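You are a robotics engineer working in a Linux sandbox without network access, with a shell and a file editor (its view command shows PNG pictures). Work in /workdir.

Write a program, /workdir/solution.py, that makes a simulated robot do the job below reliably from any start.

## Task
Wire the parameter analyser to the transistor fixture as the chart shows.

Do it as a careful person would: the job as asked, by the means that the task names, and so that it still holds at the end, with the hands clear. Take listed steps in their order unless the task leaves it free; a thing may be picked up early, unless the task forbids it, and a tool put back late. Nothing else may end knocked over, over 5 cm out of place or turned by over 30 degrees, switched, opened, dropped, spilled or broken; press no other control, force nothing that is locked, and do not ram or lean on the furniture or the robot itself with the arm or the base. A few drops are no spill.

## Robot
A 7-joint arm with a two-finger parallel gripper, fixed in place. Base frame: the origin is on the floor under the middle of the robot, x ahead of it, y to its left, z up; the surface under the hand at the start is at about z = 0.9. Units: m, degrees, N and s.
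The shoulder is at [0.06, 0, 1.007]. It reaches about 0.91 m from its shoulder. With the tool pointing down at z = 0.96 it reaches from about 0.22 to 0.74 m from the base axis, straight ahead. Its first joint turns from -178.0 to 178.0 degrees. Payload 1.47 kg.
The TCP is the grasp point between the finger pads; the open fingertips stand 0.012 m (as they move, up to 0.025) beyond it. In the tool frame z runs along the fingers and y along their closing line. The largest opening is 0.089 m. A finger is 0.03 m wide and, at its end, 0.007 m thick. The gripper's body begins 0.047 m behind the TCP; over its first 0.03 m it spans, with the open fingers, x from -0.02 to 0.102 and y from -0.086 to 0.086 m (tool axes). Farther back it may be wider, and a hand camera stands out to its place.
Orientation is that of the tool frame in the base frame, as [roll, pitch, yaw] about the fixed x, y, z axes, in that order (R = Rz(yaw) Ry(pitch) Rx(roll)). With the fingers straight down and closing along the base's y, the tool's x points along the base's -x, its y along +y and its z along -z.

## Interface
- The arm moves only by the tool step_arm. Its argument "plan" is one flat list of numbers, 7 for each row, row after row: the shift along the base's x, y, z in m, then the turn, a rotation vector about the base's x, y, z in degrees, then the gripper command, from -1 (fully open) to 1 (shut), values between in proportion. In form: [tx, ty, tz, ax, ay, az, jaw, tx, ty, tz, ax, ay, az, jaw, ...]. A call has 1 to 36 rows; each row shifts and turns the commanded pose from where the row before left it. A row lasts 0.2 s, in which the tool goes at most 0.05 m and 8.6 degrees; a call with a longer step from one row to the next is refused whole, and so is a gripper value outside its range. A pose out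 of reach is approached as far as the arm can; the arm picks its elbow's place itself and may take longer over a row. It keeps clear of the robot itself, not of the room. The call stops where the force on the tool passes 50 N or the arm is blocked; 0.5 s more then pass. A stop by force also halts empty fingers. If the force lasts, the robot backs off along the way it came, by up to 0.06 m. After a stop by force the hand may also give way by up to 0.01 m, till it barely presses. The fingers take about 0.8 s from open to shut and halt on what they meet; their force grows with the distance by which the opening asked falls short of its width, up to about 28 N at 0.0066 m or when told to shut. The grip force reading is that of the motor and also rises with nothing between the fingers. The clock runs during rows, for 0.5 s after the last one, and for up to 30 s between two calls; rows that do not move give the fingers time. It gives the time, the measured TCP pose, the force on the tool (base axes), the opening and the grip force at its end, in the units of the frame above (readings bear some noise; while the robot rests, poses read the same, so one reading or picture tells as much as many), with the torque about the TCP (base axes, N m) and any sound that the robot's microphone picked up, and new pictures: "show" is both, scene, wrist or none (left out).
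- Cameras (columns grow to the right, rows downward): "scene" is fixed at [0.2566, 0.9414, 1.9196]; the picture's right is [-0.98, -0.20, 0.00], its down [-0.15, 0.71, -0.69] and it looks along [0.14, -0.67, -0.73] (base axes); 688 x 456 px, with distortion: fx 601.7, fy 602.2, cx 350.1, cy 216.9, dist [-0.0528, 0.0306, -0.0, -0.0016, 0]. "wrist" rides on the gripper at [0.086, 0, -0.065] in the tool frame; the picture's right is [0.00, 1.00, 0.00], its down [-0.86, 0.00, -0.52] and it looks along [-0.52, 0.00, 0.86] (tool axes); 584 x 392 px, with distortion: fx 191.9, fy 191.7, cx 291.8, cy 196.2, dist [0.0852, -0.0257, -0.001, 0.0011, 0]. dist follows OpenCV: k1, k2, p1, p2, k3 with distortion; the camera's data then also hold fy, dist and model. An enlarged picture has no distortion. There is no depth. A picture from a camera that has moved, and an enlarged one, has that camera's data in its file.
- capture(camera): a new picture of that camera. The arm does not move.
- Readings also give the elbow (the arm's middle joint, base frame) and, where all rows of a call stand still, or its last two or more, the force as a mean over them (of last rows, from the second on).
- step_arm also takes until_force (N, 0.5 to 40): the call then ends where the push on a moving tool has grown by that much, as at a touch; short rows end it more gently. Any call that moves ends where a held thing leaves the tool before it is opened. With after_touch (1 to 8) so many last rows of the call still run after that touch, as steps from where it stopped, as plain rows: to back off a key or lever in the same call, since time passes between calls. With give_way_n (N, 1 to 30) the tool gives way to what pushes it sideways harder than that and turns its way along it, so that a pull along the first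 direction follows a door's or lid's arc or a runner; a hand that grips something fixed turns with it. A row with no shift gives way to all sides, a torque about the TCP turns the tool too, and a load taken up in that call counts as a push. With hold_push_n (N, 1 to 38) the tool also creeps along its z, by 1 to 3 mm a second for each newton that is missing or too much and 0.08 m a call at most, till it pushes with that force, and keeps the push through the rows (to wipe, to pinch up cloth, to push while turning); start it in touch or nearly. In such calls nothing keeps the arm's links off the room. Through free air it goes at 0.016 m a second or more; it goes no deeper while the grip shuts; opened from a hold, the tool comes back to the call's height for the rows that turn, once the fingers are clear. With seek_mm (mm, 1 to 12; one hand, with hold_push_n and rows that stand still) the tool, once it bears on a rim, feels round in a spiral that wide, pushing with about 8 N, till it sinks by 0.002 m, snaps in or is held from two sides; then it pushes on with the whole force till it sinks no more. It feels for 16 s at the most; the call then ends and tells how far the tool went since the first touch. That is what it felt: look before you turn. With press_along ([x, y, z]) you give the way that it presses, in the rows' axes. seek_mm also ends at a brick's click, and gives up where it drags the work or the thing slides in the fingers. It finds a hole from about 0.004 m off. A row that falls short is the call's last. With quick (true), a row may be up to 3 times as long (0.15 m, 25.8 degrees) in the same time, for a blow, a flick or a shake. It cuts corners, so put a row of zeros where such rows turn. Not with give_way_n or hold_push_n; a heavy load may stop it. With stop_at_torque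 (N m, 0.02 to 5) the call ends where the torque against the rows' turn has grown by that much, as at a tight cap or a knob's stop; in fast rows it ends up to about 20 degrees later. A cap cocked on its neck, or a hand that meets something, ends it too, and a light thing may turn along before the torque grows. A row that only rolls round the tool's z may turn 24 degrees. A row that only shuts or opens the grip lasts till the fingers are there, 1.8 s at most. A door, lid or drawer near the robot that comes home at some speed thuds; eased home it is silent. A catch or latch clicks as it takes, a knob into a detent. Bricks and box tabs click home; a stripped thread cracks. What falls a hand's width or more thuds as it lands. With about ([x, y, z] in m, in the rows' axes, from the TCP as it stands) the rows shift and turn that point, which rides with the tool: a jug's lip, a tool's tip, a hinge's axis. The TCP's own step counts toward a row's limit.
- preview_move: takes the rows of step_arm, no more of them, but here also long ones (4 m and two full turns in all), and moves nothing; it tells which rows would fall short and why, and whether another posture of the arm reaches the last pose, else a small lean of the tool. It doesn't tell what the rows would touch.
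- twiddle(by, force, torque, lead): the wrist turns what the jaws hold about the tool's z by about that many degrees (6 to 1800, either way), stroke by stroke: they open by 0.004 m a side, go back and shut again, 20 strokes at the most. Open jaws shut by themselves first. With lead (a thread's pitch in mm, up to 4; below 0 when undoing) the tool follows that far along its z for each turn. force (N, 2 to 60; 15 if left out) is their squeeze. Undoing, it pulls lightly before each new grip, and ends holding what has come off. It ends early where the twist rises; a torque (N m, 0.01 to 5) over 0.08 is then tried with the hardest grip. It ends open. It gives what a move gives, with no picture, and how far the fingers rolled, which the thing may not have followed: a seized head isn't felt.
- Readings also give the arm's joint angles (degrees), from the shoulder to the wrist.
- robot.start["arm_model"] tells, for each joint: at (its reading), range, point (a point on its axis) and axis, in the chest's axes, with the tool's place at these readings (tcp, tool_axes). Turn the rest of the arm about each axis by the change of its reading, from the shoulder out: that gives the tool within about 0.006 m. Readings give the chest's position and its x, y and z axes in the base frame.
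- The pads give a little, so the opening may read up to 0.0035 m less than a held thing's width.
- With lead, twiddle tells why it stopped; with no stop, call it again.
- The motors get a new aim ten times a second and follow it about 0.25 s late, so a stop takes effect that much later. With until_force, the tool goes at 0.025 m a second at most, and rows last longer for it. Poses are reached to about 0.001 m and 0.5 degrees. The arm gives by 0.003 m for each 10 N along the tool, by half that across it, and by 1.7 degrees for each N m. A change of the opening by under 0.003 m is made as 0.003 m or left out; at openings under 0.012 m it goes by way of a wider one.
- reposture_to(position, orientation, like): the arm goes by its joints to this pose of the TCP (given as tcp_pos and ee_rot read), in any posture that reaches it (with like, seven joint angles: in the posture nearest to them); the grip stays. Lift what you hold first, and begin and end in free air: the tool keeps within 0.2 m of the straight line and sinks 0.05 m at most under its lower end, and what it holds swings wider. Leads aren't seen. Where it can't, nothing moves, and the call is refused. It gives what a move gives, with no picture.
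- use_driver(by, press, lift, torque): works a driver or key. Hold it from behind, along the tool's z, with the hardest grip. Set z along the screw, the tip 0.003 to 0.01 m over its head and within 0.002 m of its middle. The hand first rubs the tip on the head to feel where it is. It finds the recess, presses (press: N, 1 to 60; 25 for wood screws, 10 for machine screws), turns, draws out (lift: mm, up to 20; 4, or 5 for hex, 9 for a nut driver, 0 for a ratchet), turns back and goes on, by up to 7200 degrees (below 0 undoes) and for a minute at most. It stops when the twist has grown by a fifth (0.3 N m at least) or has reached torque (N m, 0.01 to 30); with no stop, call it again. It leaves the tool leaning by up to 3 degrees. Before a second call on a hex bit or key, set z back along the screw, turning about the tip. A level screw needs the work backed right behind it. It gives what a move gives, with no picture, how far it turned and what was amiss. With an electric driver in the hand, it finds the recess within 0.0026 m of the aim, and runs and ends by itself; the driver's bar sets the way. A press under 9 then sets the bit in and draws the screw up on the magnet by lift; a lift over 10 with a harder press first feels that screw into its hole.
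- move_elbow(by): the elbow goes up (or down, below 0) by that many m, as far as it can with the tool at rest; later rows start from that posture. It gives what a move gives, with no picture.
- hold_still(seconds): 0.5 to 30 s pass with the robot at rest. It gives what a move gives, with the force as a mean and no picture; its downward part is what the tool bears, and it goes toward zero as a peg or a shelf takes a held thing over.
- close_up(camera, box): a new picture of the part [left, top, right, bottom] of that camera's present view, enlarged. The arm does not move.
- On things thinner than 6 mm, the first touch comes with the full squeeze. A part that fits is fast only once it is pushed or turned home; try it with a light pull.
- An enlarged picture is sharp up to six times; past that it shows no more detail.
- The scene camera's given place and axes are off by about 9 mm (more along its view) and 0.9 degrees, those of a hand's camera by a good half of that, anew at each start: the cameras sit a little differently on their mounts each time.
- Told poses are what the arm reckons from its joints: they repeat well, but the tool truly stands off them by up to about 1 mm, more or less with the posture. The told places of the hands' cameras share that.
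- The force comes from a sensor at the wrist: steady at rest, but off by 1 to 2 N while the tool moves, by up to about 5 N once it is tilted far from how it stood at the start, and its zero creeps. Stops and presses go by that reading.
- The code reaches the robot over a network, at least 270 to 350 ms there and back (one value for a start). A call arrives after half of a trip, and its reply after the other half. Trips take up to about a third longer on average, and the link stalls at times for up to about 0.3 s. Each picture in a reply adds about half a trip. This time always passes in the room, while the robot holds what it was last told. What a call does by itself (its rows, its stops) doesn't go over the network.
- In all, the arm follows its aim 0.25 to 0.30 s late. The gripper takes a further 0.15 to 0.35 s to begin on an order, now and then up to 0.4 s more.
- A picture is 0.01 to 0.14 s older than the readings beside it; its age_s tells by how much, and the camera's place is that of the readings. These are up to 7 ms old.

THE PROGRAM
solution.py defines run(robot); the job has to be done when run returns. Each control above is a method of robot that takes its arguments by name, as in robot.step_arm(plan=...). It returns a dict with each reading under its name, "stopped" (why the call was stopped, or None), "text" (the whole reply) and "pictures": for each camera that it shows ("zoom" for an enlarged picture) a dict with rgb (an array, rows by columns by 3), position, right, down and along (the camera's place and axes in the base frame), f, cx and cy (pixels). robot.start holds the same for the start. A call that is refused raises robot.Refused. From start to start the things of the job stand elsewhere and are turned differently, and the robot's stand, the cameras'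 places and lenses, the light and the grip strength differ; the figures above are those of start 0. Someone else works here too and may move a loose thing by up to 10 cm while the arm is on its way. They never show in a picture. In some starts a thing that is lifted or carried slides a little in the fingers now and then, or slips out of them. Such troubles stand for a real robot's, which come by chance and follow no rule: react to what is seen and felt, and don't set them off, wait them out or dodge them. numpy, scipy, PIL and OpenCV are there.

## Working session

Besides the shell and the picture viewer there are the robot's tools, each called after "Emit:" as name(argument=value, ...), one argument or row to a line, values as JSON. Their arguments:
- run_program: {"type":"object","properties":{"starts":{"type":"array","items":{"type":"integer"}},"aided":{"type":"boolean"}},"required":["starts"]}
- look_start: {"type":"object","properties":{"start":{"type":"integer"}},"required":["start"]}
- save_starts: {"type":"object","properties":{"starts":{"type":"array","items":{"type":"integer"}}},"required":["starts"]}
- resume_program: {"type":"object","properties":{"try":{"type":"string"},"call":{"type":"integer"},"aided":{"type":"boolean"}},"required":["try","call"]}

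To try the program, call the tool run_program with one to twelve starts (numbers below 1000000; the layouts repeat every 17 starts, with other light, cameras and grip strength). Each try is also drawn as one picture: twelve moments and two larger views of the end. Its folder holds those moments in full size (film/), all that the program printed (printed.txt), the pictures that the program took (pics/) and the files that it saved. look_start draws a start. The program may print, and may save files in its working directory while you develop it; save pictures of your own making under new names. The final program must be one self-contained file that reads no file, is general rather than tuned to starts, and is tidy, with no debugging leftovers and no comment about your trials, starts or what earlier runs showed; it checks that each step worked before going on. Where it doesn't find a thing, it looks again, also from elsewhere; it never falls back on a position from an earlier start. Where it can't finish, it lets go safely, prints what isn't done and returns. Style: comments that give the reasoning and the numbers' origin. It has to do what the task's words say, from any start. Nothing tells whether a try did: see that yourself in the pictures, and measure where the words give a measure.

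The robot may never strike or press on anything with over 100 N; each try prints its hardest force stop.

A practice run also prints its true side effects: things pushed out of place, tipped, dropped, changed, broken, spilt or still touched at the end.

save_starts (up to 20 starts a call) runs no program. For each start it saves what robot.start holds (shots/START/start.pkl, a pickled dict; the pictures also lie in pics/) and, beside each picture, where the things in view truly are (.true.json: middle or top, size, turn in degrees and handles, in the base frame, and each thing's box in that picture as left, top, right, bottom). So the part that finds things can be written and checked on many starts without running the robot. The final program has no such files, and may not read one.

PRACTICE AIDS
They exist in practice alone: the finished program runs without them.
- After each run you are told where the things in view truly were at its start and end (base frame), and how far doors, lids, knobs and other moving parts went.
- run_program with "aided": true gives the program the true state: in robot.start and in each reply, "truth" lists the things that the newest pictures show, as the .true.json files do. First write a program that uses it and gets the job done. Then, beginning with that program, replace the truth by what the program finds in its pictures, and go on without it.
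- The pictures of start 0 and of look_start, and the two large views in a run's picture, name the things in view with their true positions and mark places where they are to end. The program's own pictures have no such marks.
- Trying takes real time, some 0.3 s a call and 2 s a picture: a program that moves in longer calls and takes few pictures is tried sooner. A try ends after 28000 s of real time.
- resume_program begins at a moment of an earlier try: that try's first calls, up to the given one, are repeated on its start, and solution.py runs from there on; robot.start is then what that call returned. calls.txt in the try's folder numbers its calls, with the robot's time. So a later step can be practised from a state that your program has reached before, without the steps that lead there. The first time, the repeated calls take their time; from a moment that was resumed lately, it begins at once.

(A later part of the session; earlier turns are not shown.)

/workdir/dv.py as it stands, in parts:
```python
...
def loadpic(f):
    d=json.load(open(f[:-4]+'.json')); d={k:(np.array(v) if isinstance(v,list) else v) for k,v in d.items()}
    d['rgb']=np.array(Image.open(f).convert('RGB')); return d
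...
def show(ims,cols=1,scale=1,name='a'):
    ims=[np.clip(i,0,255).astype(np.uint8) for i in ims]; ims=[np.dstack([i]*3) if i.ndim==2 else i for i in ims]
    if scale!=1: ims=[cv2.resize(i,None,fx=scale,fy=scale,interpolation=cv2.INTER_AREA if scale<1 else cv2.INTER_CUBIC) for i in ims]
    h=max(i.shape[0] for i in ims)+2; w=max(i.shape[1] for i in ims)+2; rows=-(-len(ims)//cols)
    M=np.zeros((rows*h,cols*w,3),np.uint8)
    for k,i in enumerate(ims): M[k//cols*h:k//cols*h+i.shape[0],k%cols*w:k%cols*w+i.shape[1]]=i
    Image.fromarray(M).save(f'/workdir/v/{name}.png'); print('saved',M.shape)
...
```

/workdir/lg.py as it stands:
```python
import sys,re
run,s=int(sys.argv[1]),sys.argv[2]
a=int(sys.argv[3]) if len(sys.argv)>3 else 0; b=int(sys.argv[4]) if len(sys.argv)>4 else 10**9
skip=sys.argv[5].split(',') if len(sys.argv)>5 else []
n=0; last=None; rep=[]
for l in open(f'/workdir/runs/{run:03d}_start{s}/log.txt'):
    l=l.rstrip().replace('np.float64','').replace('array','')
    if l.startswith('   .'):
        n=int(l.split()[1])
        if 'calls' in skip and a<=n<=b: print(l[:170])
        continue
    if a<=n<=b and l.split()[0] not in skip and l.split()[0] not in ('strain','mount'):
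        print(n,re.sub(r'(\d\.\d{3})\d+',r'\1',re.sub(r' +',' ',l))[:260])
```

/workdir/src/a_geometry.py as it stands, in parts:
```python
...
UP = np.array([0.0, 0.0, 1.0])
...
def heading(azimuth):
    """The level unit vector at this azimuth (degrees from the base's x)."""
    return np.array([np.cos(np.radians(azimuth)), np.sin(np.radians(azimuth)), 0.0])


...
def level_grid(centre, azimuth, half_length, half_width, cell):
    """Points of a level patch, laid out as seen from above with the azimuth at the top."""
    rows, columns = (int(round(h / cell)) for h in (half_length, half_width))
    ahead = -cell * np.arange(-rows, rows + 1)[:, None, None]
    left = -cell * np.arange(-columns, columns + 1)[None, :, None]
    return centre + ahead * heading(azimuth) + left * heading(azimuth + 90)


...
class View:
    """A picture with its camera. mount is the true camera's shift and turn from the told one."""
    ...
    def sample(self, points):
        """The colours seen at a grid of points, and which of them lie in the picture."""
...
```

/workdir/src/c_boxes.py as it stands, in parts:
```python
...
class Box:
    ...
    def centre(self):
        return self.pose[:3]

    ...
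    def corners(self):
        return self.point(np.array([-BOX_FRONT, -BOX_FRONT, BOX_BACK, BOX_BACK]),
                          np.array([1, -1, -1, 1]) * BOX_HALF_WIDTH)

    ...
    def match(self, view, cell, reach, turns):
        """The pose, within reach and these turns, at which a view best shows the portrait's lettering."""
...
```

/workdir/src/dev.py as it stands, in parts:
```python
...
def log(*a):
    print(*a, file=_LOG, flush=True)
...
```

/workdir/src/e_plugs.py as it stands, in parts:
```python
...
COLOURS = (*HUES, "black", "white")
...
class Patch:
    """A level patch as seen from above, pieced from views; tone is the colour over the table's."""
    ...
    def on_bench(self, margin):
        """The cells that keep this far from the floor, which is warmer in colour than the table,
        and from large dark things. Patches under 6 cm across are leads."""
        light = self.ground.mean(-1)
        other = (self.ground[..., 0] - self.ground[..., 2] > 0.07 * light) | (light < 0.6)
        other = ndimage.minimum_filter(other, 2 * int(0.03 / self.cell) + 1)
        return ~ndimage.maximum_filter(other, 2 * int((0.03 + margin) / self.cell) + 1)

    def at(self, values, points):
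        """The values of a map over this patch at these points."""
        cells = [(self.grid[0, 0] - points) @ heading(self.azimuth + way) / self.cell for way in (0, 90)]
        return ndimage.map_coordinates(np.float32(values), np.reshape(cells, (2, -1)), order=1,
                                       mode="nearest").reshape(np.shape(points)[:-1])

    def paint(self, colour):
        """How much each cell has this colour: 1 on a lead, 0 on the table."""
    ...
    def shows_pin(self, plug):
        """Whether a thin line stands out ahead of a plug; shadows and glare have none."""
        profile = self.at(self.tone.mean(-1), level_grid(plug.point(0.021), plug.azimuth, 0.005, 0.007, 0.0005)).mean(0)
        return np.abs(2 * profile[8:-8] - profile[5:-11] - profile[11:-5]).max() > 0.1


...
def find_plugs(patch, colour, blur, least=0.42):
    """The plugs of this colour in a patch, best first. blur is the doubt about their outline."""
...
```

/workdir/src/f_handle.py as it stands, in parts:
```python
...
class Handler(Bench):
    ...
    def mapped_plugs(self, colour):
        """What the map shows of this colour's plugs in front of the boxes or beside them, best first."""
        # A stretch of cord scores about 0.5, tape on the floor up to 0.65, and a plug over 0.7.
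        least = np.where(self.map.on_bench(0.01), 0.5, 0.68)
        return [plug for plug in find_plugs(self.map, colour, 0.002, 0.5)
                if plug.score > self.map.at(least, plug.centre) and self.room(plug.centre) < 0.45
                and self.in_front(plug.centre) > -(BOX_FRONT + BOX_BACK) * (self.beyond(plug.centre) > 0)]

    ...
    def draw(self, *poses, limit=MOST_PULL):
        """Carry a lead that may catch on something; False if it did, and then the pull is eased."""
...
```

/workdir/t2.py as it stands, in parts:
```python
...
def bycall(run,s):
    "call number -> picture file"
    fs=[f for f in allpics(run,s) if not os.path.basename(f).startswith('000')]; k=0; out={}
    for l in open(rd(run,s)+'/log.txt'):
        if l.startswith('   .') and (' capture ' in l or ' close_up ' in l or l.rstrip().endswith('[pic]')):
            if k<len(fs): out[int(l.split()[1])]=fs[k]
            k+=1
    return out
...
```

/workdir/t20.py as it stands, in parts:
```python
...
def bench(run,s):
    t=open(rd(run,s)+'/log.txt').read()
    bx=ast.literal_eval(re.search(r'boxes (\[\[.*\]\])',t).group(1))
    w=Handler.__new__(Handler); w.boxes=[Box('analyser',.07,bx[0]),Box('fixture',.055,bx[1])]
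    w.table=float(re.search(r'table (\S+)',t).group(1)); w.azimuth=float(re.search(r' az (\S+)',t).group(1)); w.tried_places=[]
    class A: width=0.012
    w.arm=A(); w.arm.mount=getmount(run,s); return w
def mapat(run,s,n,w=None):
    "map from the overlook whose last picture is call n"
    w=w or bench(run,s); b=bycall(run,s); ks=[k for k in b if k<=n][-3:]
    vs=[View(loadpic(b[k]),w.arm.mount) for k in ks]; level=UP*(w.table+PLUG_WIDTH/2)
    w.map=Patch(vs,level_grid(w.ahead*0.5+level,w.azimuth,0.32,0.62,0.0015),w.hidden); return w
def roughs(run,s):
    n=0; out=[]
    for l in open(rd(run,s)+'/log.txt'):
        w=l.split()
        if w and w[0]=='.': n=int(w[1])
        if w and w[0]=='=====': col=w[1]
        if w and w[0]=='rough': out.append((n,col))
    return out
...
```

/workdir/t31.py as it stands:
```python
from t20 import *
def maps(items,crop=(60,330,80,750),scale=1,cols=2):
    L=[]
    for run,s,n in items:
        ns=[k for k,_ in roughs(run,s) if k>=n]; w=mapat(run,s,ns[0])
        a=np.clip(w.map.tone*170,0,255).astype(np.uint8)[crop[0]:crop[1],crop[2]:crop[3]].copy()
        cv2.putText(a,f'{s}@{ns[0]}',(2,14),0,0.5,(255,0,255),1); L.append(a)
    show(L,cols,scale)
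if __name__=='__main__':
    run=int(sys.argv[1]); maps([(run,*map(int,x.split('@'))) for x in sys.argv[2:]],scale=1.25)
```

View /workdir/v/a.png

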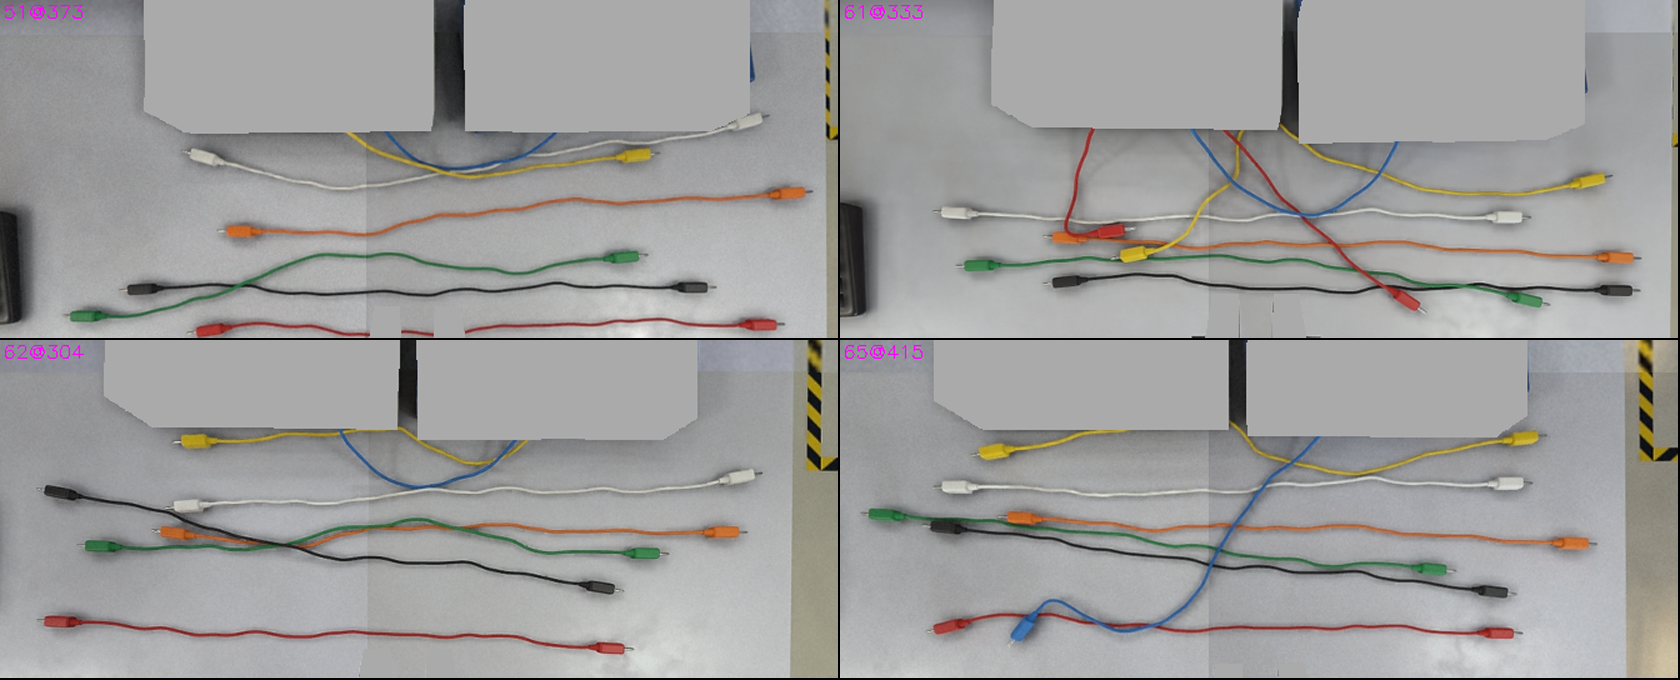

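```bash
cd /workdir && cat > t32.py <<'EOF'
from t20 import *
L=[]
for s in map(int,sys.argv[2:]):
    run=int(sys.argv[1]); w=bench(run,s); b=bycall(run,s); k=sorted(b)[0]
    v=View(loadpic(b[k]),w.arm.mount); level=UP*(w.table+0.003)
    g=level_grid(w.ahead*0.47+level,w.azimuth,0.22,0.52,0.0013)
    a=np.clip(v.sample(g)[0],0,255).astype(np.uint8).copy()
    for bx in w.boxes:
        c=bx.corners(); px=np.int32([[(g[0,0]-p)@w.left/0.0013,(g[0,0]-p)@w.ahead/0.0013] for p in c]); cv2.polylines(a,[px],True,(255,0,255),1)
    cv2.putText(a,f'{s} L{s%17}',(2,14),0,0.5,(255,0,255),1); L.append(a)
show(L,2,1)
EOF
python3 t32.py 34 51 55 61 62 65 53; python3 lg.py 34 51 200 345 rough,others,push,close,landed,width | head -40
```

```text
saved (1023, 1606, 3)
203 tip [ 8.667 0. 53.292]
207 touch -0.1
254 ===== yellow analyser 4
262 relocate to [0.484 0.382 0.900] swing 0.0 failures 0
262 take [0.581 0.383 0.900] az 85 tilt 15 roll 0 open 0.022 crowding 4.2
267 caught [ 1. -2. -0.1] [0.561 0.377 0.936]
268 peel 0.33
269 caught [ 2.6 -2.3 -2.3] [0.540 0.355 0.971]
271 caught [ 1.9 -1.4 -1.5] [0.539 0.359 0.962]
275 ===== yellow analyser 4
283 relocate to [0.484 0.369 0.900] swing 0.0 failures 0
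283 take [0.545 0.369 0.900] az 80 tilt 30 roll 0 open 0.022 crowding 0.0
288 caught [ 1.6 -1.2 -1. ] [0.536 0.357 0.939]
289 peel 0.33
290 caught [ 2.4 -1.2 -3.7] [0.536 0.331 0.976]
292 caught [ 2.4 -1.5 -2.7] [0.533 0.339 0.966]
296 ===== yellow analyser 4
304 relocate to [0.484 0.354 0.900] swing 3.499 failures 0
304 take [0.538 0.354 0.900] az 71 tilt 30 roll 0 open 0.022 crowding 0.0
309 caught [ 1.3 0. -0.7] [0.526 0.344 0.940]
310 peel 0.33
315 ===== yellow analyser 4
323 take [0.482 0.349 0.900] az 64 tilt 50 roll 0 open 0.022 crowding 0.0
327 tip [13.057 -0. 49.740]
331 touch -1.0
```

View /workdir/v/a.png

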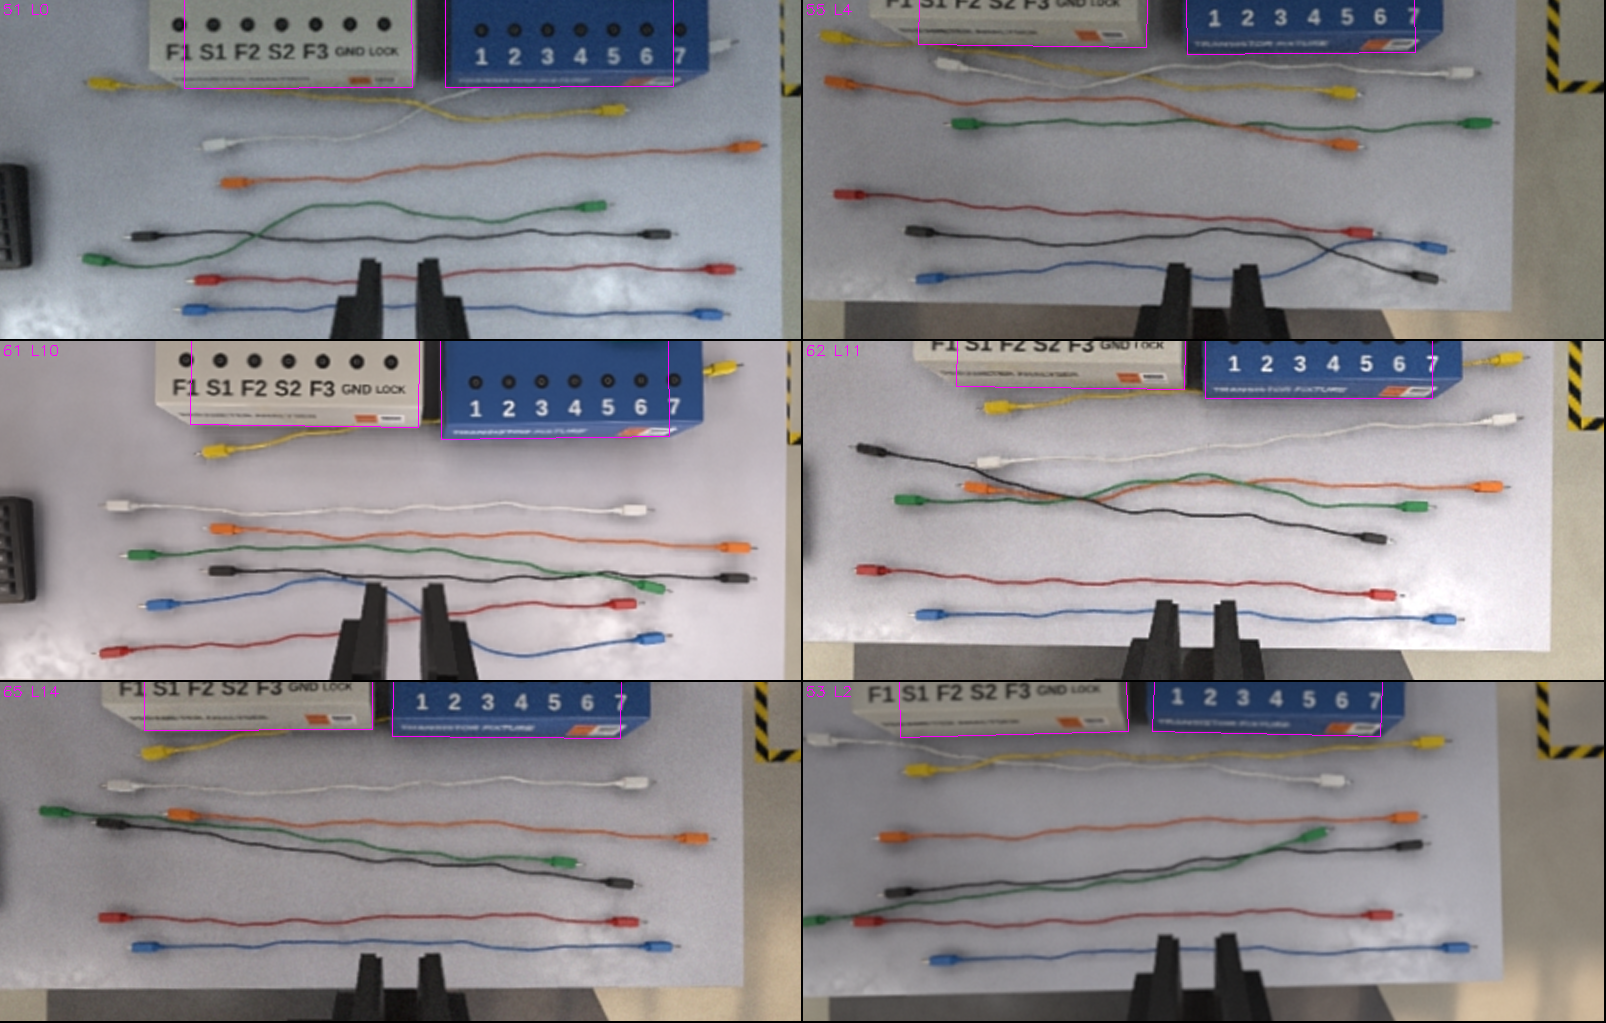

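```bash
cd /workdir && python3 sm.py 34 61 57 | cut -c1-900; python3 - <<'EOF'
exec(open('/workdir/t31.py').read().split("if __name__")[0])
print(roughs(34,61)[:8]); print(roughs(34,57)[:30])
EOF
```

```text
61 : |. | bluF3@28 Mf(0.674,-0.208,11) | slide@102 Mf(0.600,-0.195,7),132 Mf(0.631,-0.196,8) | bluA2@160 s s | yelA4@226 reloc CAUGHT CAUGHT CAUGHT,247 reloc,264 reloc CAUGHT CAUGHT,283 reloc CAUGHT CAUGHT,302 reloc cord CAUGHT CAUGHT CAUGHT,328 CAUGHT the lead is caught,347 reloc CAUGHT CAUGHT CAUGHT,368 nohold |.. | whiF4@454 s s |.. | greF1@589 m m |... | redA0@748 reloc,765 reloc,782 reloc,799 reloc,816 reloc,833 reloc,850 reloc,867 reloc |. INSPECT | redA0@937 Mf(0.631,-0.196,8) m m m m m m m 

57 : | yelA4@35 reloc,52 s s |. | whiA6@154 s s s W s s W s CAUGHT stuck,271 THUD@272 Ma(0.349,0.602,44) reloc,292 | whiF4@330 m | oraF0@382 s s s W s s SLIP,481 Mf(0.584,0.343,46) | oraA1@519 Ma(0.350,0.602,44) the orange lead was not found,555 the orange lead was not found,591 the orange lead was not found,627 Ma(0.349,0.602,44) the orange lead was not found,667 the orange lead was not found,699 the orange lead was not found,735 the orange lead was not found,771 the orange lead was not found |..... | redA0@978 

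[(33, 'blue'), (165, 'blue'), (231, 'yellow'), (252, 'yellow'), (269, 'yellow'), (288, 'yellow'), (307, 'yellow'), (333, 'yellow')]
[(40, 'yellow'), (57, 'yellow'), (126, 'yellow'), (159, 'white'), (280, 'white'), (297, 'white'), (335, 'white'), (387, 'orange'), (490, 'orange'), (524, 'orange'), (537, 'orange'), (554, 'orange'), (560, 'orange'), (573, 'orange'), (586, 'orange'), (596, 'orange'), (609, 'orange'), (622, 'orange'), (632, 'orange'), (645, 'orange'), (662, 'orange'), (672, 'orange'), (685, 'orange'), (698, 'orange'), (704, 'orange'), (717, 'orange'), (730, 'orange'), (740, 'orange'), (753, 'orange'), (766, 'orange')]
```

```bash
cd /workdir && cat > t33.py <<'EOF'
from t20 import *
# raw overlook pictures (whole view) at the looks: run start@call ...
L=[]; run=int(sys.argv[1])
for x in sys.argv[2:]:
    s,n=map(int,x.split('@')); w=bench(run,s); b=bycall(run,s); n=[k for k,_ in roughs(run,s) if k>=n][0]; k=[k for k in b if k<=n][-3]
    v=View(loadpic(b[k]),w.arm.mount); level=UP*(w.table+0.02)
    g=level_grid(w.ahead*0.53+level,w.azimuth,0.27,0.50,0.0018)
    a=np.clip(v.sample(g)[0],0,255).astype(np.uint8).copy()
    cv2.putText(a,f'{s}@{n}',(2,14),0,0.5,(255,0,255),1); L.append(a)
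show(L,3,1)
EOF
python3 t33.py 34 61@165 61@231 61@750 57@40 57@387 57@490
```

```text
saved (606, 1677, 3)
```

View /workdir/v/a.png

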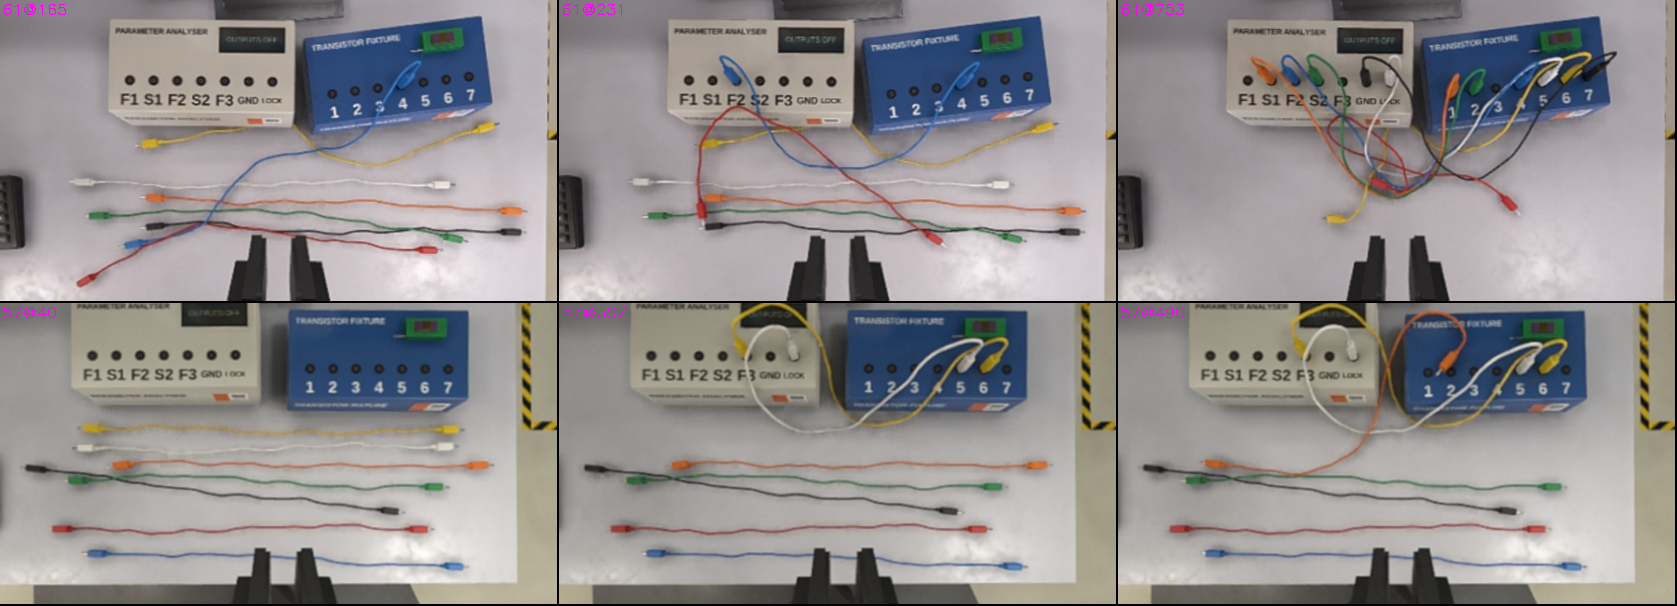

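```bash
cd /workdir && python3 sm.py 34 53 51 55 58 62 65 | cut -c1-700; python3 lg.py 34 53 28 260 others,push,width | cut -c1-200 | head -60
```

```text
53 : | yelA4@33 reloc,50 reloc,92 s s | yelF5@186 nohold,222 reloc nohold,275 reloc cord nohold,316 reloc nohold,352 reloc,394 | whiA6@455 reloc,472 | whiF4@504 reloc,521 |.. | blaA5@627 s s | blaF6@695 s |.. | redF2@816 s s |. | bluF3@915 

51 : |. | bluF3@28 Mf(0.656,-0.227,11) Mf(0.656,-0.226,11) | slide@92 Mf(0.609,-0.211,8),117 Mf(0.639,-0.212,8) | bluA2@147 reloc nohold,158 reloc nohold,169 reloc cord,191 m m m | yelA4@254 reloc CAUGHT CAUGHT CAUGHT,275 reloc CAUGHT CAUGHT CAUGHT,296 reloc CAUGHT,315 s |. | whiA6@402 reloc,419 reloc,436 |... | greA3@572 Ma(0.624,0.131,0) s s s W m m m m s s s W m m m m m m m missed,867 Ma(0.621,0.129,1) reloc,888 m m m m m m m missed,989 reloc,1006 reloc cord,1028 nohold,1045 reloc,1062 nohold | greF1@1079 

55 : | yelA4@33 reloc CAUGHT CAUGHT CAUGHT,54 reloc cord CAUGHT,78 s s s W m m m m s s s W m m m m m m m missed,371 Ma(0.672,0.230,-0) reloc,396 m m m m m m m missed,498 reloc,519 reloc cord,545 m m m m m m m missed |. | whiA6@687 reloc,704 reloc,721 s s s W s s SLIP,820 | whiF4@856 Ma(0.671,0.230,-1) there is no room to pinch the ,916 Ma(0.671,0.230,-1) there is no room to pinch the ,972 cord CAUGHT CAUGHT,1034 

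58 : | yelA4@33 reloc,50 |. | whiA6@117 s s |. | greA3@219 m | greF1@265 s | oraF0@316 s s s W m m m m m m m missed,490 Mf(0.667,-0.117,3) reloc,511 s | oraA1@563 m m m m m m m missed,657 reloc,674 |... | blaF6@812 s |. | bluA2@894 s s s W s s SLIP,994 Ma(0.673,0.231,0) reloc,1015 nohold,1032 reloc,1049 

62 : |. | bluF3@28 Mf(0.697,-0.154,5) Mf(0.697,-0.154,5) | slide@98 Mf(0.650,-0.146,-2) Mf(0.650,-0.146,-2),128 Mf(0.679,-0.145,-2) |. | yelF5@188 reloc,205 reloc nohold,223 reloc there is no room to pinch the ,241 reloc there is no room to pinch the ,259 | yelA4@299 reloc nohold,313 reloc there is no room to pinch the ,331 reloc there is no room to pinch the ,349 reloc there is no room to pinch the ,367 reloc there is no room to pinch the ,381 reloc there is no room to pinch the ,399 reloc there is no room to pinch the ,417 reloc there is no room to pinch the  | whiA6@435 s s s W s s SLIP,535 Ma(0.674,0.179,-1) | whiF4@572 Ma(0.674,0.179,-1) cord CAUGHT,617 m m m m m m m missed,714 reloc,73

65 : |. | bluF3@28 Mf(0.736,-0.174,15) Mf(0.736,-0.174,15) | slide@118 Mf(0.756,-0.159,14) Mf(0.757,-0.159,14),156 Mf(0.649,-0.143,3) Mf(0.649,-0.143,3),196 Mf(0.681,-0.144,3) | bluA2@224 s s s W s s s W s s s stuck,410 reloc,427 nohold,444 reloc,461 reloc cord,483 reloc cord,505 reloc,522 reloc | yelA4@539 reloc CAUGHT CAUGHT CAUGHT,560 reloc CAUGHT CAUGHT CAUGHT,581 CAUGHT the lead is caught,608 reloc CAUGHT CAUGHT CAUGHT,629 nohold,647 reloc CAUGHT CAUGHT CAUGHT,672 CAUGHT the lead is caught,695 reloc CAUGHT SLIP | yelF5@720 reloc CAUGHT CAUGHT CAUGHT,745 reloc CAUGHT CAUGHT CAUGHT,770 Ma(0.675,0.182,-1) reloc CAUGHT THUD@789 SLIP,791 |... | oraA1@934 

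28 beside [('yellow', ([-0.055, -0.211]), (-89.9), 0.93), ('white', ([-0.109, -0.083]), (-96.9), 0.69)]
33 ===== yellow analyser 4
38 rough [(([0.582, 0.355, 0.907 ]), (90.1), 0.86), (([ 0.602, -0.310, 0.907 ]), (-89.9), 0.85), (([ 0.614, -0.459, 0.907 ]), (28.6), 0.82), (([ 0.583, -0.543, 0.907 ]), (118.6), 0.72)]
41 close [(([ 0.602, -0.308, 0.908]), (-89.9), 0.96)]
41 relocate to [ 0.443 -0.300 0.900] swing 0.0 failures 0
41 take [ 0.602 -0.308 0.900] az -90 tilt 30 roll 0 open 0.022 crowding 0.0
43 landed 0.5
50 ===== yellow analyser 4
55 rough [(([ 0.444, -0.305 , 0.907 ]), (-98.4), 0.91), (([0.586, 0.331, 0.907 ]), (90.1), 0.84), (([ 0.613, -0.459, 0.907 ]), (30.1), 0.82), (([ 0.587, -0.513, 0.907 ]), (-65.9), 0.72)]
58 close []
62 close []
66 close []
72 rough [(([0.586, 0.330, 0.907 ]), (90.1), 0.89), (([ 0.443, -0.308, 0.907 ]), (-99.9), 0.88), (([ 0.586, -0.449, 0.907 ]), (114.1), 0.72), (([ 0.590, -0.419, 0.907 ]), (-65.9), 0.72)]
75 close []
79 close []
83 close [(([0.586, 0.329, 0.908]), (90.1), 0.96)]
83 relocate to [0.536 0.330 0.900] swing 0.0 failures 0
83 take [0.586 0.329 0.900] az 290 tilt 50 roll 0 open 0.03 crowding 0.0
85 landed 0.0
92 ===== yellow analyser 4
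97 rough [(([ 0.444, -0.304 , 0.907 ]), (-102.9), 0.92), (([ 0.614, -0.459, 0.907 ]), (30.1), 0.83), (([0.539, 0.328, 0.907 ]), (107.1), 0.79), (([ 0.583 , -0.543, 0.907 ]), (117.1), 0.72)]
100 close []
104 close []
108 close []
114 rough [(([0.539, 0.327, 0.907 ]), (108.6), 0.92), (([ 0.444, -0.306, 0.907 ]), (-102.9), 0.88), (([ 0.586, -0.449, 0.907 ]), (114.1), 0.72), (([ 0.590, -0.419, 0.907 ]), (-65.9), 0.72)]
117 close []
121 close []
125 close [(([0.539, 0.327, 0.908]), (108.6), 0.96)]
125 take [0.539 0.327 0.900] az 99 tilt 50 roll 0 open 0.026 crowding 0.0
127 landed 0.2
129 tip [12.943 -0. 50.425]
133 touch 0.4
186 ===== yellow fixture 5
191 rough [(([ 0.444, -0.304, 0.907 ]), (-102.9), 0.93), (([ 0.613, -0.460, 0.907 ]), (28.6), 0.82), (([ 0.583, -0.543, 0.907 ]), (117.1), 0.72), (([ 0.587, -0.591, 0.907 ]), (-65.9), 0.72)]
194 close []
198 close []
202 close []
208 rough [(([ 0.444, -0.302, 0.907 ]), (-104.4), 0.94), (([ 0.611, -0.591, 0.907 ]), (30.1), 0.82), (([ 0.678, -0.591, 0.907 ]), (31.6), 0.69), (([0.614, 0.028, 0.907 ]), (40.1), 0.56)]
211 close []
215 close []
219 close [(([ 0.444, -0.302, 0.908]), (-104.4), 0.97)]
219 take [ 0.444 -0.302 0.900] az -104 tilt 50 roll 0 open 0.022 crowding 3.1
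221 landed 7.7
221 TROUBLE the fingers did not get hold of the lead
222 ===== yellow fixture 5
227 rough [(([ 0.444, -0.304, 0.907 ]), (-102.9), 0.92), (([ 0.613, -0.459, 0.907 ]), (31.6), 0.82), (([ 0.583 , -0.542, 0.907 ]), (114.1), 0.72), (([ 0.587, -0.590, 0.907 ]), (-62.9), 0.72)]
230 close []
234 close []
238 close []
244 rough [(([ 0.444, -0.302, 0.907 ]), (-104.4), 0.93), (([ 0.610, -0.592, 0.907 ]), (31.6), 0.83), (([ 0.678, -0.593, 0.907 ]), (30.1), 0.69), (([ 0.638, -0.596, 0.907 ]), (-151.4), 0.68)]
247 close []
251 close []
255 close []
```

```bash
cd /workdir && cat > t34.py <<'EOF'
import sys,re,glob
run=int(sys.argv[1])
for d in sorted(glob.glob(f'/workdir/runs/{run:03d}_start*')):
    out=[]; first=False; touch=None
    for l in open(d+'/log.txt'):
        w=l.split()
        if not w: continue
        if w[0]=='touch': first=True; touch=w[1]
        elif w[0]=='push' and first:
            first=False; last=[x for x in w[2:] if x!='R'][-1]; fm=max(float(x.split(':')[1].split('(')[0]) for x in w[2:] if x!='R')
            out.append(f"{w[1][:2]}{fm:.0f}" if w[1]=='seated' else f"[{w[1][0].upper()} {last} t{touch}]")
    print(d.split('start')[1],' '.join(out))
EOF
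python3 t34.py 34; python3 t34.py 33
```

```text
51 se9 [M -0.1:10(4) t-0.1] [S 10.2:22(2) t-1.0] se15 se10 se16 se19 se9 [S 9.8:20(2) t0.5] [M 0.2:9(2) t-2.1]
52 se17 se15 se15 se18 se11 se17 [S 9.9:20(2) t0.9] se14 se19 se10 se17 se10 se11 se12
53 [S 10.0:19(2) t0.4] se18 se10 se16 se12 se18 [S 10.2:21(1) t-0.4] [S 9.8:20(1) t-0.2] se14 se13 [S 10.2:19(1) t-0.4] se14
54 se9 [S 10.2:19(2) t-0.6] se18 [S 10.1:20(3) t-0.5] se11 se18 se9 se12 se12 se10 se12 se14 se15 se10
55 [S 10.0:19(1) t-1.8] [M 0.3:9(1) t-3.2] [M 0.5:9(1) t-3.6] se16 [S 7.4:20(2) t-1.8] se15
56 se15 se13 se10 se9 [M -0.3:12(3) t0.8] se13 [M 0.0:11(1) t1.1] se11 [S 9.8:20(1) t0.7] se9 se10 se15 [S 9.6:19(3) t1.1] [S 10.0:21(2) t0.5]
57 [S 10.2:20(3) t0.2] se12 [S 10.3:21(2) t-1.0] se19 [M 0.1:11(2) t0.4] [S 9.9:20(3) t-0.6] se13 se12 se10 se18 se15 se12
58 se14 se10 [S 10.1:20(1) t0.3] se12 [M 0.2:8(2) t0.3] [S 10.1:20(3) t-0.5] [S 9.5:20(1) t-0.5] [S 9.6:20(0) t0.2] [M 0.2:8(2) t-0.2] se15 se11 se15 se14 [S 10.2:20(3) t-0.5] se14 [S 9.9:19(1) t-0.2]
59 se10 se11 se10 [S 10.0:20(2) t0.0] se18 [S 9.8:20(2) t0.0] se12 se14 se18 se19 se16 se11 se9 se9
61 se12 [S 10.0:21(2) t1.1] se14 se12 [S 9.7:20(3) t-0.6] se17 se13 [M 1.4:10(5) t-0.7] se14 se14 se14 se18 [M 0.4:8(1) t-1.4]
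62 se17 se10 se10 [S 10.1:20(1) t-0.5] se12 [M -0.2:11(1) t5.4] [S 10.0:20(2) t2.0] se11 [S 9.6:19(1) t-1.1]
65 se16 [S 10.5:21(2) t0.3] se11 se18 se16 se13
34 se16 se16 se10 se11 [S 12.2:20(3) t0.5] se9 se12 se9 se16 se14 se10 se14
35 se11 [S 10.3:21(2) t-0.1] se18 se13 se11 [S 9.9:20(2) t-0.2] se15 se15 [S 9.7:20(1) t-0.9] se19 se14 se9 se16 [S 10.1:22(3) t-0.9]
36 se14 se13 se10 se10 se9 se14 se12 [S 9.7:19(3) t-0.5] [S 10.0:19(2) t0.5] se16 se14 [M 0.2:11(1) t0.5] se15 [S 10.6:21(3) t0.3]
37 [S 10.3:22(3) t-0.8] [S 9.4:20(2) t-0.3] se14 se17 [S 10.4:21(2) t-0.0] se12 se14 se14 [S 10.2:19(1) t-0.8] se14 se18 se16 [S 10.1:21(1) t0.1]
38 se18 se17 se15 se16 se10 se15 se15 [S 10.2:21(2) t-0.6] se13 se15 se10 se10
39 se10 se12 se18 [M 0.2:12(2) t4.6] se16 [M 0.4:13(4) t0.4] se13 se12 [S 9.8:21(2) t1.7] [M 0.1:14(2) t-0.6]
40 se15 se9 [S 10.0:21(2) t-1.3] se14 se9 [S 10.3:21(2) t-0.7] [S 10.3:20(2) t-0.9] se12 [S 9.9:21(4) t-1.2]
41 se9 se17 se11 se15 se15 se14 se14 se14 se19 se14 se10 se18 se16 se12
42 se14 se9 se14 se16 [S 10.2:21(3) t0.3] se14 se10 se16 [S 10.2:21(1) t0.3] se13 se15 se14 se14 se14
44 se12 [S 9.9:20(3) t-0.8] [S 10.1:19(3) t-0.4] se16 se19 [S 10.5:21(3) t-0.3] se16 se14 se15
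47 se13 [M 0.1:14(3) t-0.8] se16 se10 se15 [S 10.2:19(3) t-0.1] se15 se10 se15 se9 se12 [M 1.3:10(6) t-0.7] se13 se10 se16 se14
48 se14 se15 se12 se14 se14 se12 se14 [S 9.8:20(2) t-0.3] [S 10.0:22(4) t-0.2]
```

```bash
cd /workdir && cat > t35.py <<'EOF'
import sys,re,glob,collections
st=collections.defaultdict(list)
for run in map(int,sys.argv[1:]):
  for d in sorted(glob.glob(f'/workdir/runs/{run:03d}_start*')):
    L=[l for l in open(d+'/log.txt') if not l.startswith('   .')]
    for i,l in enumerate(L):
        m=re.match(r'take .* az (\S+) tilt (\S+) roll (\S+) open (\S+)',l)
        if not m: continue
        nxt=' '.join(x for x in L[i+1:i+4]); ok='did not get hold' not in nxt
        o=float(m.group(4)); kind='cord' if o<0.015 else 'plug'
        st[(kind,abs(int(m.group(3))),int(m.group(2)))].append(ok)
for k in sorted(st): print(k,sum(st[k]),'/',len(st[k]))
EOF
python3 t35.py 32 33 34; grep -h -B1 -A3 "until_force\|touch" runs/034_start61/calls.txt | head -5; sed -n 330,341p runs/034_start61/log.txt | cut -c1-260
```

```text
('cord', 0, 0) 52 / 60
('plug', 0, 0) 14 / 14
('plug', 0, 15) 53 / 55
('plug', 0, 30) 49 / 56
('plug', 0, 50) 575 / 636
('plug', 10, 0) 0 / 2
('plug', 10, 15) 3 / 3
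('plug', 10, 30) 1 / 1
('plug', 10, 50) 9 / 11
('plug', 15, 15) 1 / 1
('plug', 15, 30) 4 / 4
('plug', 15, 50) 3 / 5
('plug', 20, 15) 1 / 1
('plug', 20, 30) 4 / 4
('plug', 20, 50) 2 / 5
   . 238 step 418.6 [0.5363, 0.2626, 0.9336] F [0.2, 0.3, 0.2] w 0.0131 q [12, 43, 50, 83, -66, 108, 139]  [pic]
width 0.0131
   . 239 step 421.2 [0.5157, 0.2591, 0.9457] F [0.4, -1.6, -0.3] w 0.0131 q [11, 39, 51, 88, -63, 108, 141] stopped in row 4: the force on the tool changed by as much a 
caught [ 0.4 -1.6 -0.3] [0.5157 0.2591 0.9457]
   . 240 step 422.2 [0.5259, 0.2609, 0.947] F [0.4, -0.7, -0.9] w 0.0131 q [12, 40, 50, 85, -64, 108, 139]  
peel 0.2
   . 241 step 432.6 [0.5003, 0.1074, 1.1102] F [2.4, -1.1, -7.6] w 0.0131 q [-17, -1, 54, 104, -46, 93, 112] stopped in row 13: the force on the tool changed by as much  
caught [ 2.4 -1.1 -7.6] [0.5003 0.1074 1.1102]
   . 242 step 433.7 [0.5003, 0.1166, 1.1057] F [0.8, -0.5, -2.4] w 0.0131 q [-16, 1, 55, 103, -47, 95, 114]  
   . 243 step 439.2 [0.4772, 0.1988, 1.0446] F [1.3, -1.0, -2.1] w 0.0131 q [-1, 16, 56, 99, -52, 105, 131] stopped in row 7: the force on the tool changed by as much a 
caught [ 1.3 -1.  -2.1] [0.4772 0.1988 1.0446]
   . 244 step 440.2 [0.4794, 0.1907, 1.0447] F [-0.4, 0.6, 0.2] w 0.0131 q [-3, 15, 56, 101, -52, 103, 130]  
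```

```bash
cd /workdir && cat > t36.py <<'EOF'
from t20 import *
L=[]
for run,s,n,c,az in ((34,53,219,(0.444,-0.302),-104.4),(34,51,155,None,None),(34,62,210,None,None)):
    w=bench(run,s); b=bycall(run,s); k=max(k for k in b if k<=n+2 and 'zoom' in b[k]); v=View(loadpic(b[k]),w.arm.mount)
    L.append(v.rgb)
    if c:
        g=level_grid(np.r_[c,w.table+0.008],az,0.06,0.087,0.0005); p=Patch([v],g,w.hidden)
        for col in COLOURS:
            print(col,[(q.centre[:2],round(q.azimuth),round(q.score,2),p.shows_pin(q)) for q in find_plugs(p,col,0.0007,0.3)])
show(L,3,1)
EOF
python3 t36.py; python3 lg.py 34 51 147 200 rough | cut -c1-180 | head -30
```

```text
red [(array([ 0.3819, -0.2367]), 93, 0.49, np.True_)]
orange [(array([ 0.5067, -0.2741]), -87, 0.54, np.True_)]
yellow [(array([ 0.4449, -0.3026]), -104, 0.97, np.True_), (array([ 0.4543, -0.2576]), 82, 0.52, np.False_)]
green []
blue []
black [(array([ 0.4708, -0.2783]), -83, 0.39, np.True_)]
white []
saved (393, 1758, 3)
147 ===== blue analyser 2
155 close [(([0.302, 0.237, 0.908]), (121.3), 0.96)]
155 others [('red', ([0.328, 0.249, 0.908]), (91.3), 0.95)]
155 relocate to [0.419 0.213 0.900] swing -16.500 failures 0
155 take [0.302 0.237 0.900] az 121 tilt 0 roll -10 open 0.019 crowding 0.0
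157 landed 7.3
157 TROUBLE the fingers did not get hold of the lead
158 ===== blue analyser 2
166 close [(([0.302, 0.237, 0.908]), (121.3), 0.97)]
166 others [('red', ([0.328, 0.249, 0.908]), (91.3), 0.96)]
166 relocate to [0.419 0.213 0.900] swing -16.500 failures 1
166 take [0.302 0.237 0.900] az 121 tilt 0 roll -10 open 0.019 crowding 0.0
168 landed 7.4
168 TROUBLE the fingers did not get hold of the lead
169 ===== blue analyser 2
177 close [(([0.302, 0.237, 0.908]), (121.3), 0.97)]
177 others [('red', ([0.328, 0.249, 0.908]), (91.3), 0.96), ('black', ([0.236, 0.186, 0.908]), (-77.7), 0.62)]
177 relocate to [0.419 0.213 0.900] swing -16.500 failures 2
182 cord grasp [0.349 0.165 0.900] -53.406 cost 0.079 22
182 take [0.349 0.165 0.900] az -53 tilt 0 roll 0 open 0.013 crowding 0.8
184 landed 0.5
186 width 0.002
191 ===== blue analyser 2
199 close [(([0.399, 0.195, 0.908]), (145.3), 0.84)]
199 others [('orange', ([0.451, 0.211, 0.908]), (91.3), 0.93)]
199 take [0.399 0.195 0.900] az 145 tilt 50 roll 0 open 0.022 crowding 26.4
```

View /workdir/v/a.png

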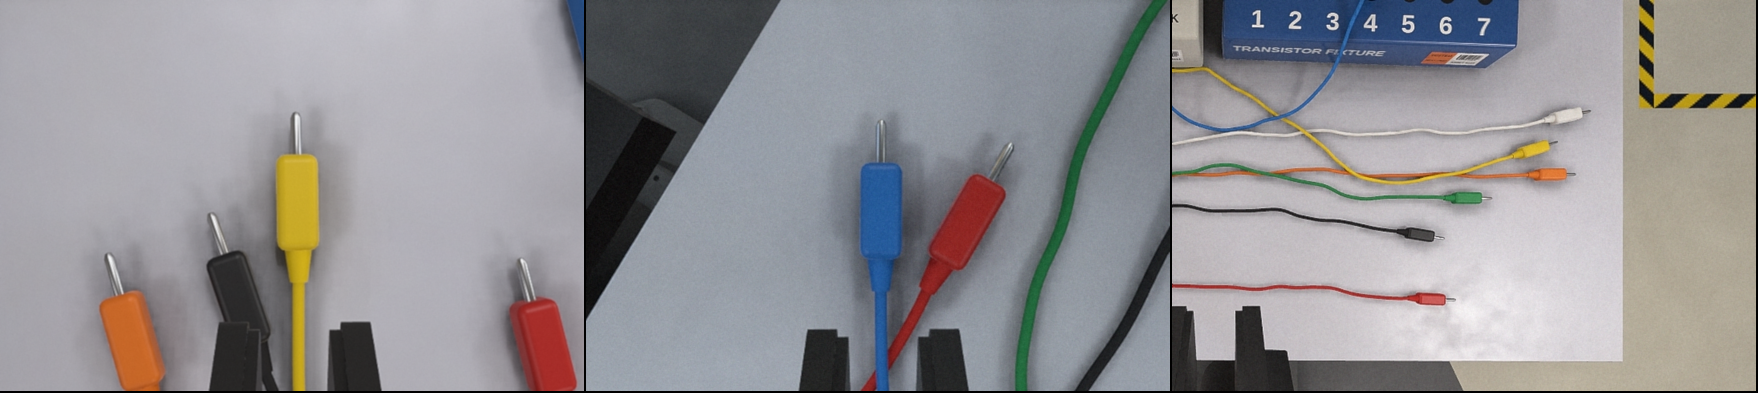

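```bash
cd /workdir && cat > t37.py <<'EOF'
from t20 import *
def trace(paint, ends):
    (row, first), (last_row, last) = sorted(ends, key=lambda cell: cell[1])
    total, steps = -np.abs(np.arange(len(paint)) - row) * 1.0, []
    for column in range(first + 1, last + 1):
        options = np.array([np.roll(total, step) - 0.05 * step * step for step in range(-2, 3)])
        steps.append(options.argmax(0) - 2)
        total = options.max(0) + paint[:, column]
    rows = [last_row]
    for step in steps[::-1]:
        rows.append((rows[-1] - step[rows[-1]]) % len(paint))
    return np.array(rows[::-1]), np.arange(first, last + 1)
def layers(w,draw=None):
    m=w.map; paints={c:m.paint(c) for c in COLOURS}; cover={}
    for c in COLOURS:
        pl=w.mapped_plugs(c); pl=[p for p in pl if m.at(m.on_bench(0.01),p.centre)>0.5][:2]
        if len(pl)<2: continue
        ends=[[int(round((m.grid[0,0]-p.centre)@heading(m.azimuth+way)/m.cell)) for way in (0,90)] for p in pl]
        path=trace(paints[c],ends)
        if draw is not None: draw[path]=(255,0,255)
        for o in COLOURS:
            if o!=c: cover[c,o]=np.clip(paints[o][path]-paints[c][path]-0.3,0,None).sum()*m.cell*1000/0.7
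    return cover
if __name__=='__main__':
    items=[(33,s) for s in (34,35,36,37,38,39,40,41,42,44,47,48)]+[(34,s) for s in (51,52,53,54,55,56,57,58,59,61,62,65)]+[(32,s) for s in (17,21,22,24,25,26,27,28,29,30,31,32)]
    for run,s in sorted(items,key=lambda x:x[1]%17):
        try: w=mapat(run,s,roughs(run,s)[0][0])
        except Exception as e: print(s,'ERR',e); continue
        cv=layers(w); print(f'L{s%17} {s}:',' '.join(f'{a[:3]}<{b[:3]}:{v:.0f}' for (a,b),v in cv.items() if v>0.8),'| miss',[c for c in COLOURS if not any(k[0]==c for k in cv)])
EOF
time python3 t37.py
```

```text
L0 34: bla<gre:2 whi<yel:3 whi<bla:19 | miss []
L0 51: bla<gre:2 | miss ['white']
L0 17: bla<gre:1 whi<ora:13 whi<yel:9 whi<bla:2 | miss []
L1 35: bla<gre:2 | miss []
L1 52: blu<bla:1 bla<gre:2 | miss []
L2 36: bla<gre:2 whi<yel:6 | miss []
L2 53: bla<gre:2 whi<yel:7 | miss []
L3 37: ora<yel:4 ora<whi:2 bla<gre:2 | miss []
L3 54: ora<yel:3 ora<whi:3 bla<gre:2 | miss []
L4 38: yel<whi:5 gre<ora:21 gre<yel:4 gre<bla:1 blu<bla:1 | miss []
L4 55: yel<bla:1 yel<whi:3 gre<ora:22 gre<yel:5 gre<bla:3 | miss []
L4 21: red<bla:1 ora<red:42 ora<whi:5 yel<whi:3 gre<ora:22 gre<yel:6 gre<bla:64 | miss []
L5 39: ora<blu:2 ora<bla:2 yel<whi:2 gre<ora:6 gre<bla:1 blu<red:2 whi<yel:49 | miss []
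L5 56: ora<blu:2 ora<bla:1 yel<whi:3 gre<ora:4 gre<yel:2 gre<bla:3 blu<red:2 whi<yel:47 | miss []
L5 22: ora<red:6 ora<bla:2 ora<whi:2 yel<whi:3 gre<ora:9 gre<yel:2 gre<bla:39 blu<red:2 blu<bla:1 whi<yel:50 whi<bla:1 | miss []
L6 40: bla<gre:2 | miss []
L6 57: bla<gre:2 | miss []
L7 41: ora<gre:2 gre<ora:16 gre<yel:2 gre<bla:5 blu<bla:3 bla<blu:1 | miss []
L7 58: ora<gre:2 ora<bla:1 gre<ora:20 gre<yel:4 gre<bla:9 blu<bla:3 bla<blu:1 | miss []
L7 24: ora<gre:1 ora<bla:3 gre<ora:25 gre<yel:6 gre<bla:30 blu<bla:2 bla<blu:4 | miss []
L8 42: ora<gre:2 | miss []
L8 59: ora<gre:2 | miss []
L8 25: ora<gre:1 ora<bla:2 gre<bla:20 whi<yel:16 | miss []
L9 26: red<gre:2 ora<red:12 gre<bla:115 bla<red:4 bla<gre:2 whi<ora:9 whi<bla:1 | miss []
L10 44: bla<gre:2 | miss []
L10 61: bla<gre:2 | miss []
27 ERR list index out of range
L11 62: ora<gre:9 ora<bla:13 gre<ora:1 gre<bla:4 | miss []
L11 28: ora<gre:3 ora<bla:35 gre<bla:36 | miss []
L12 29: red<blu:3 red<bla:4 ora<red:13 bla<gre:1 whi<ora:2 whi<gre:1 whi<bla:3 | miss ['green']
L13 47: bla<gre:2 whi<gre:5 whi<bla:5 | miss []
L13 30: red<bla:7 ora<red:2 gre<bla:12 bla<gre:2 whi<gre:3 whi<bla:3 | miss []
L14 48: yel<bla:6 | miss []
L14 65:  | miss []
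L14 31: yel<bla:3 gre<bla:104 | miss []
L15 32: ora<red:5 ora<gre:2 ora<bla:3 gre<bla:37 bla<blu:4 | miss []
real	3m36.238s
user	3m34.382s
sys	0m1.842s
```

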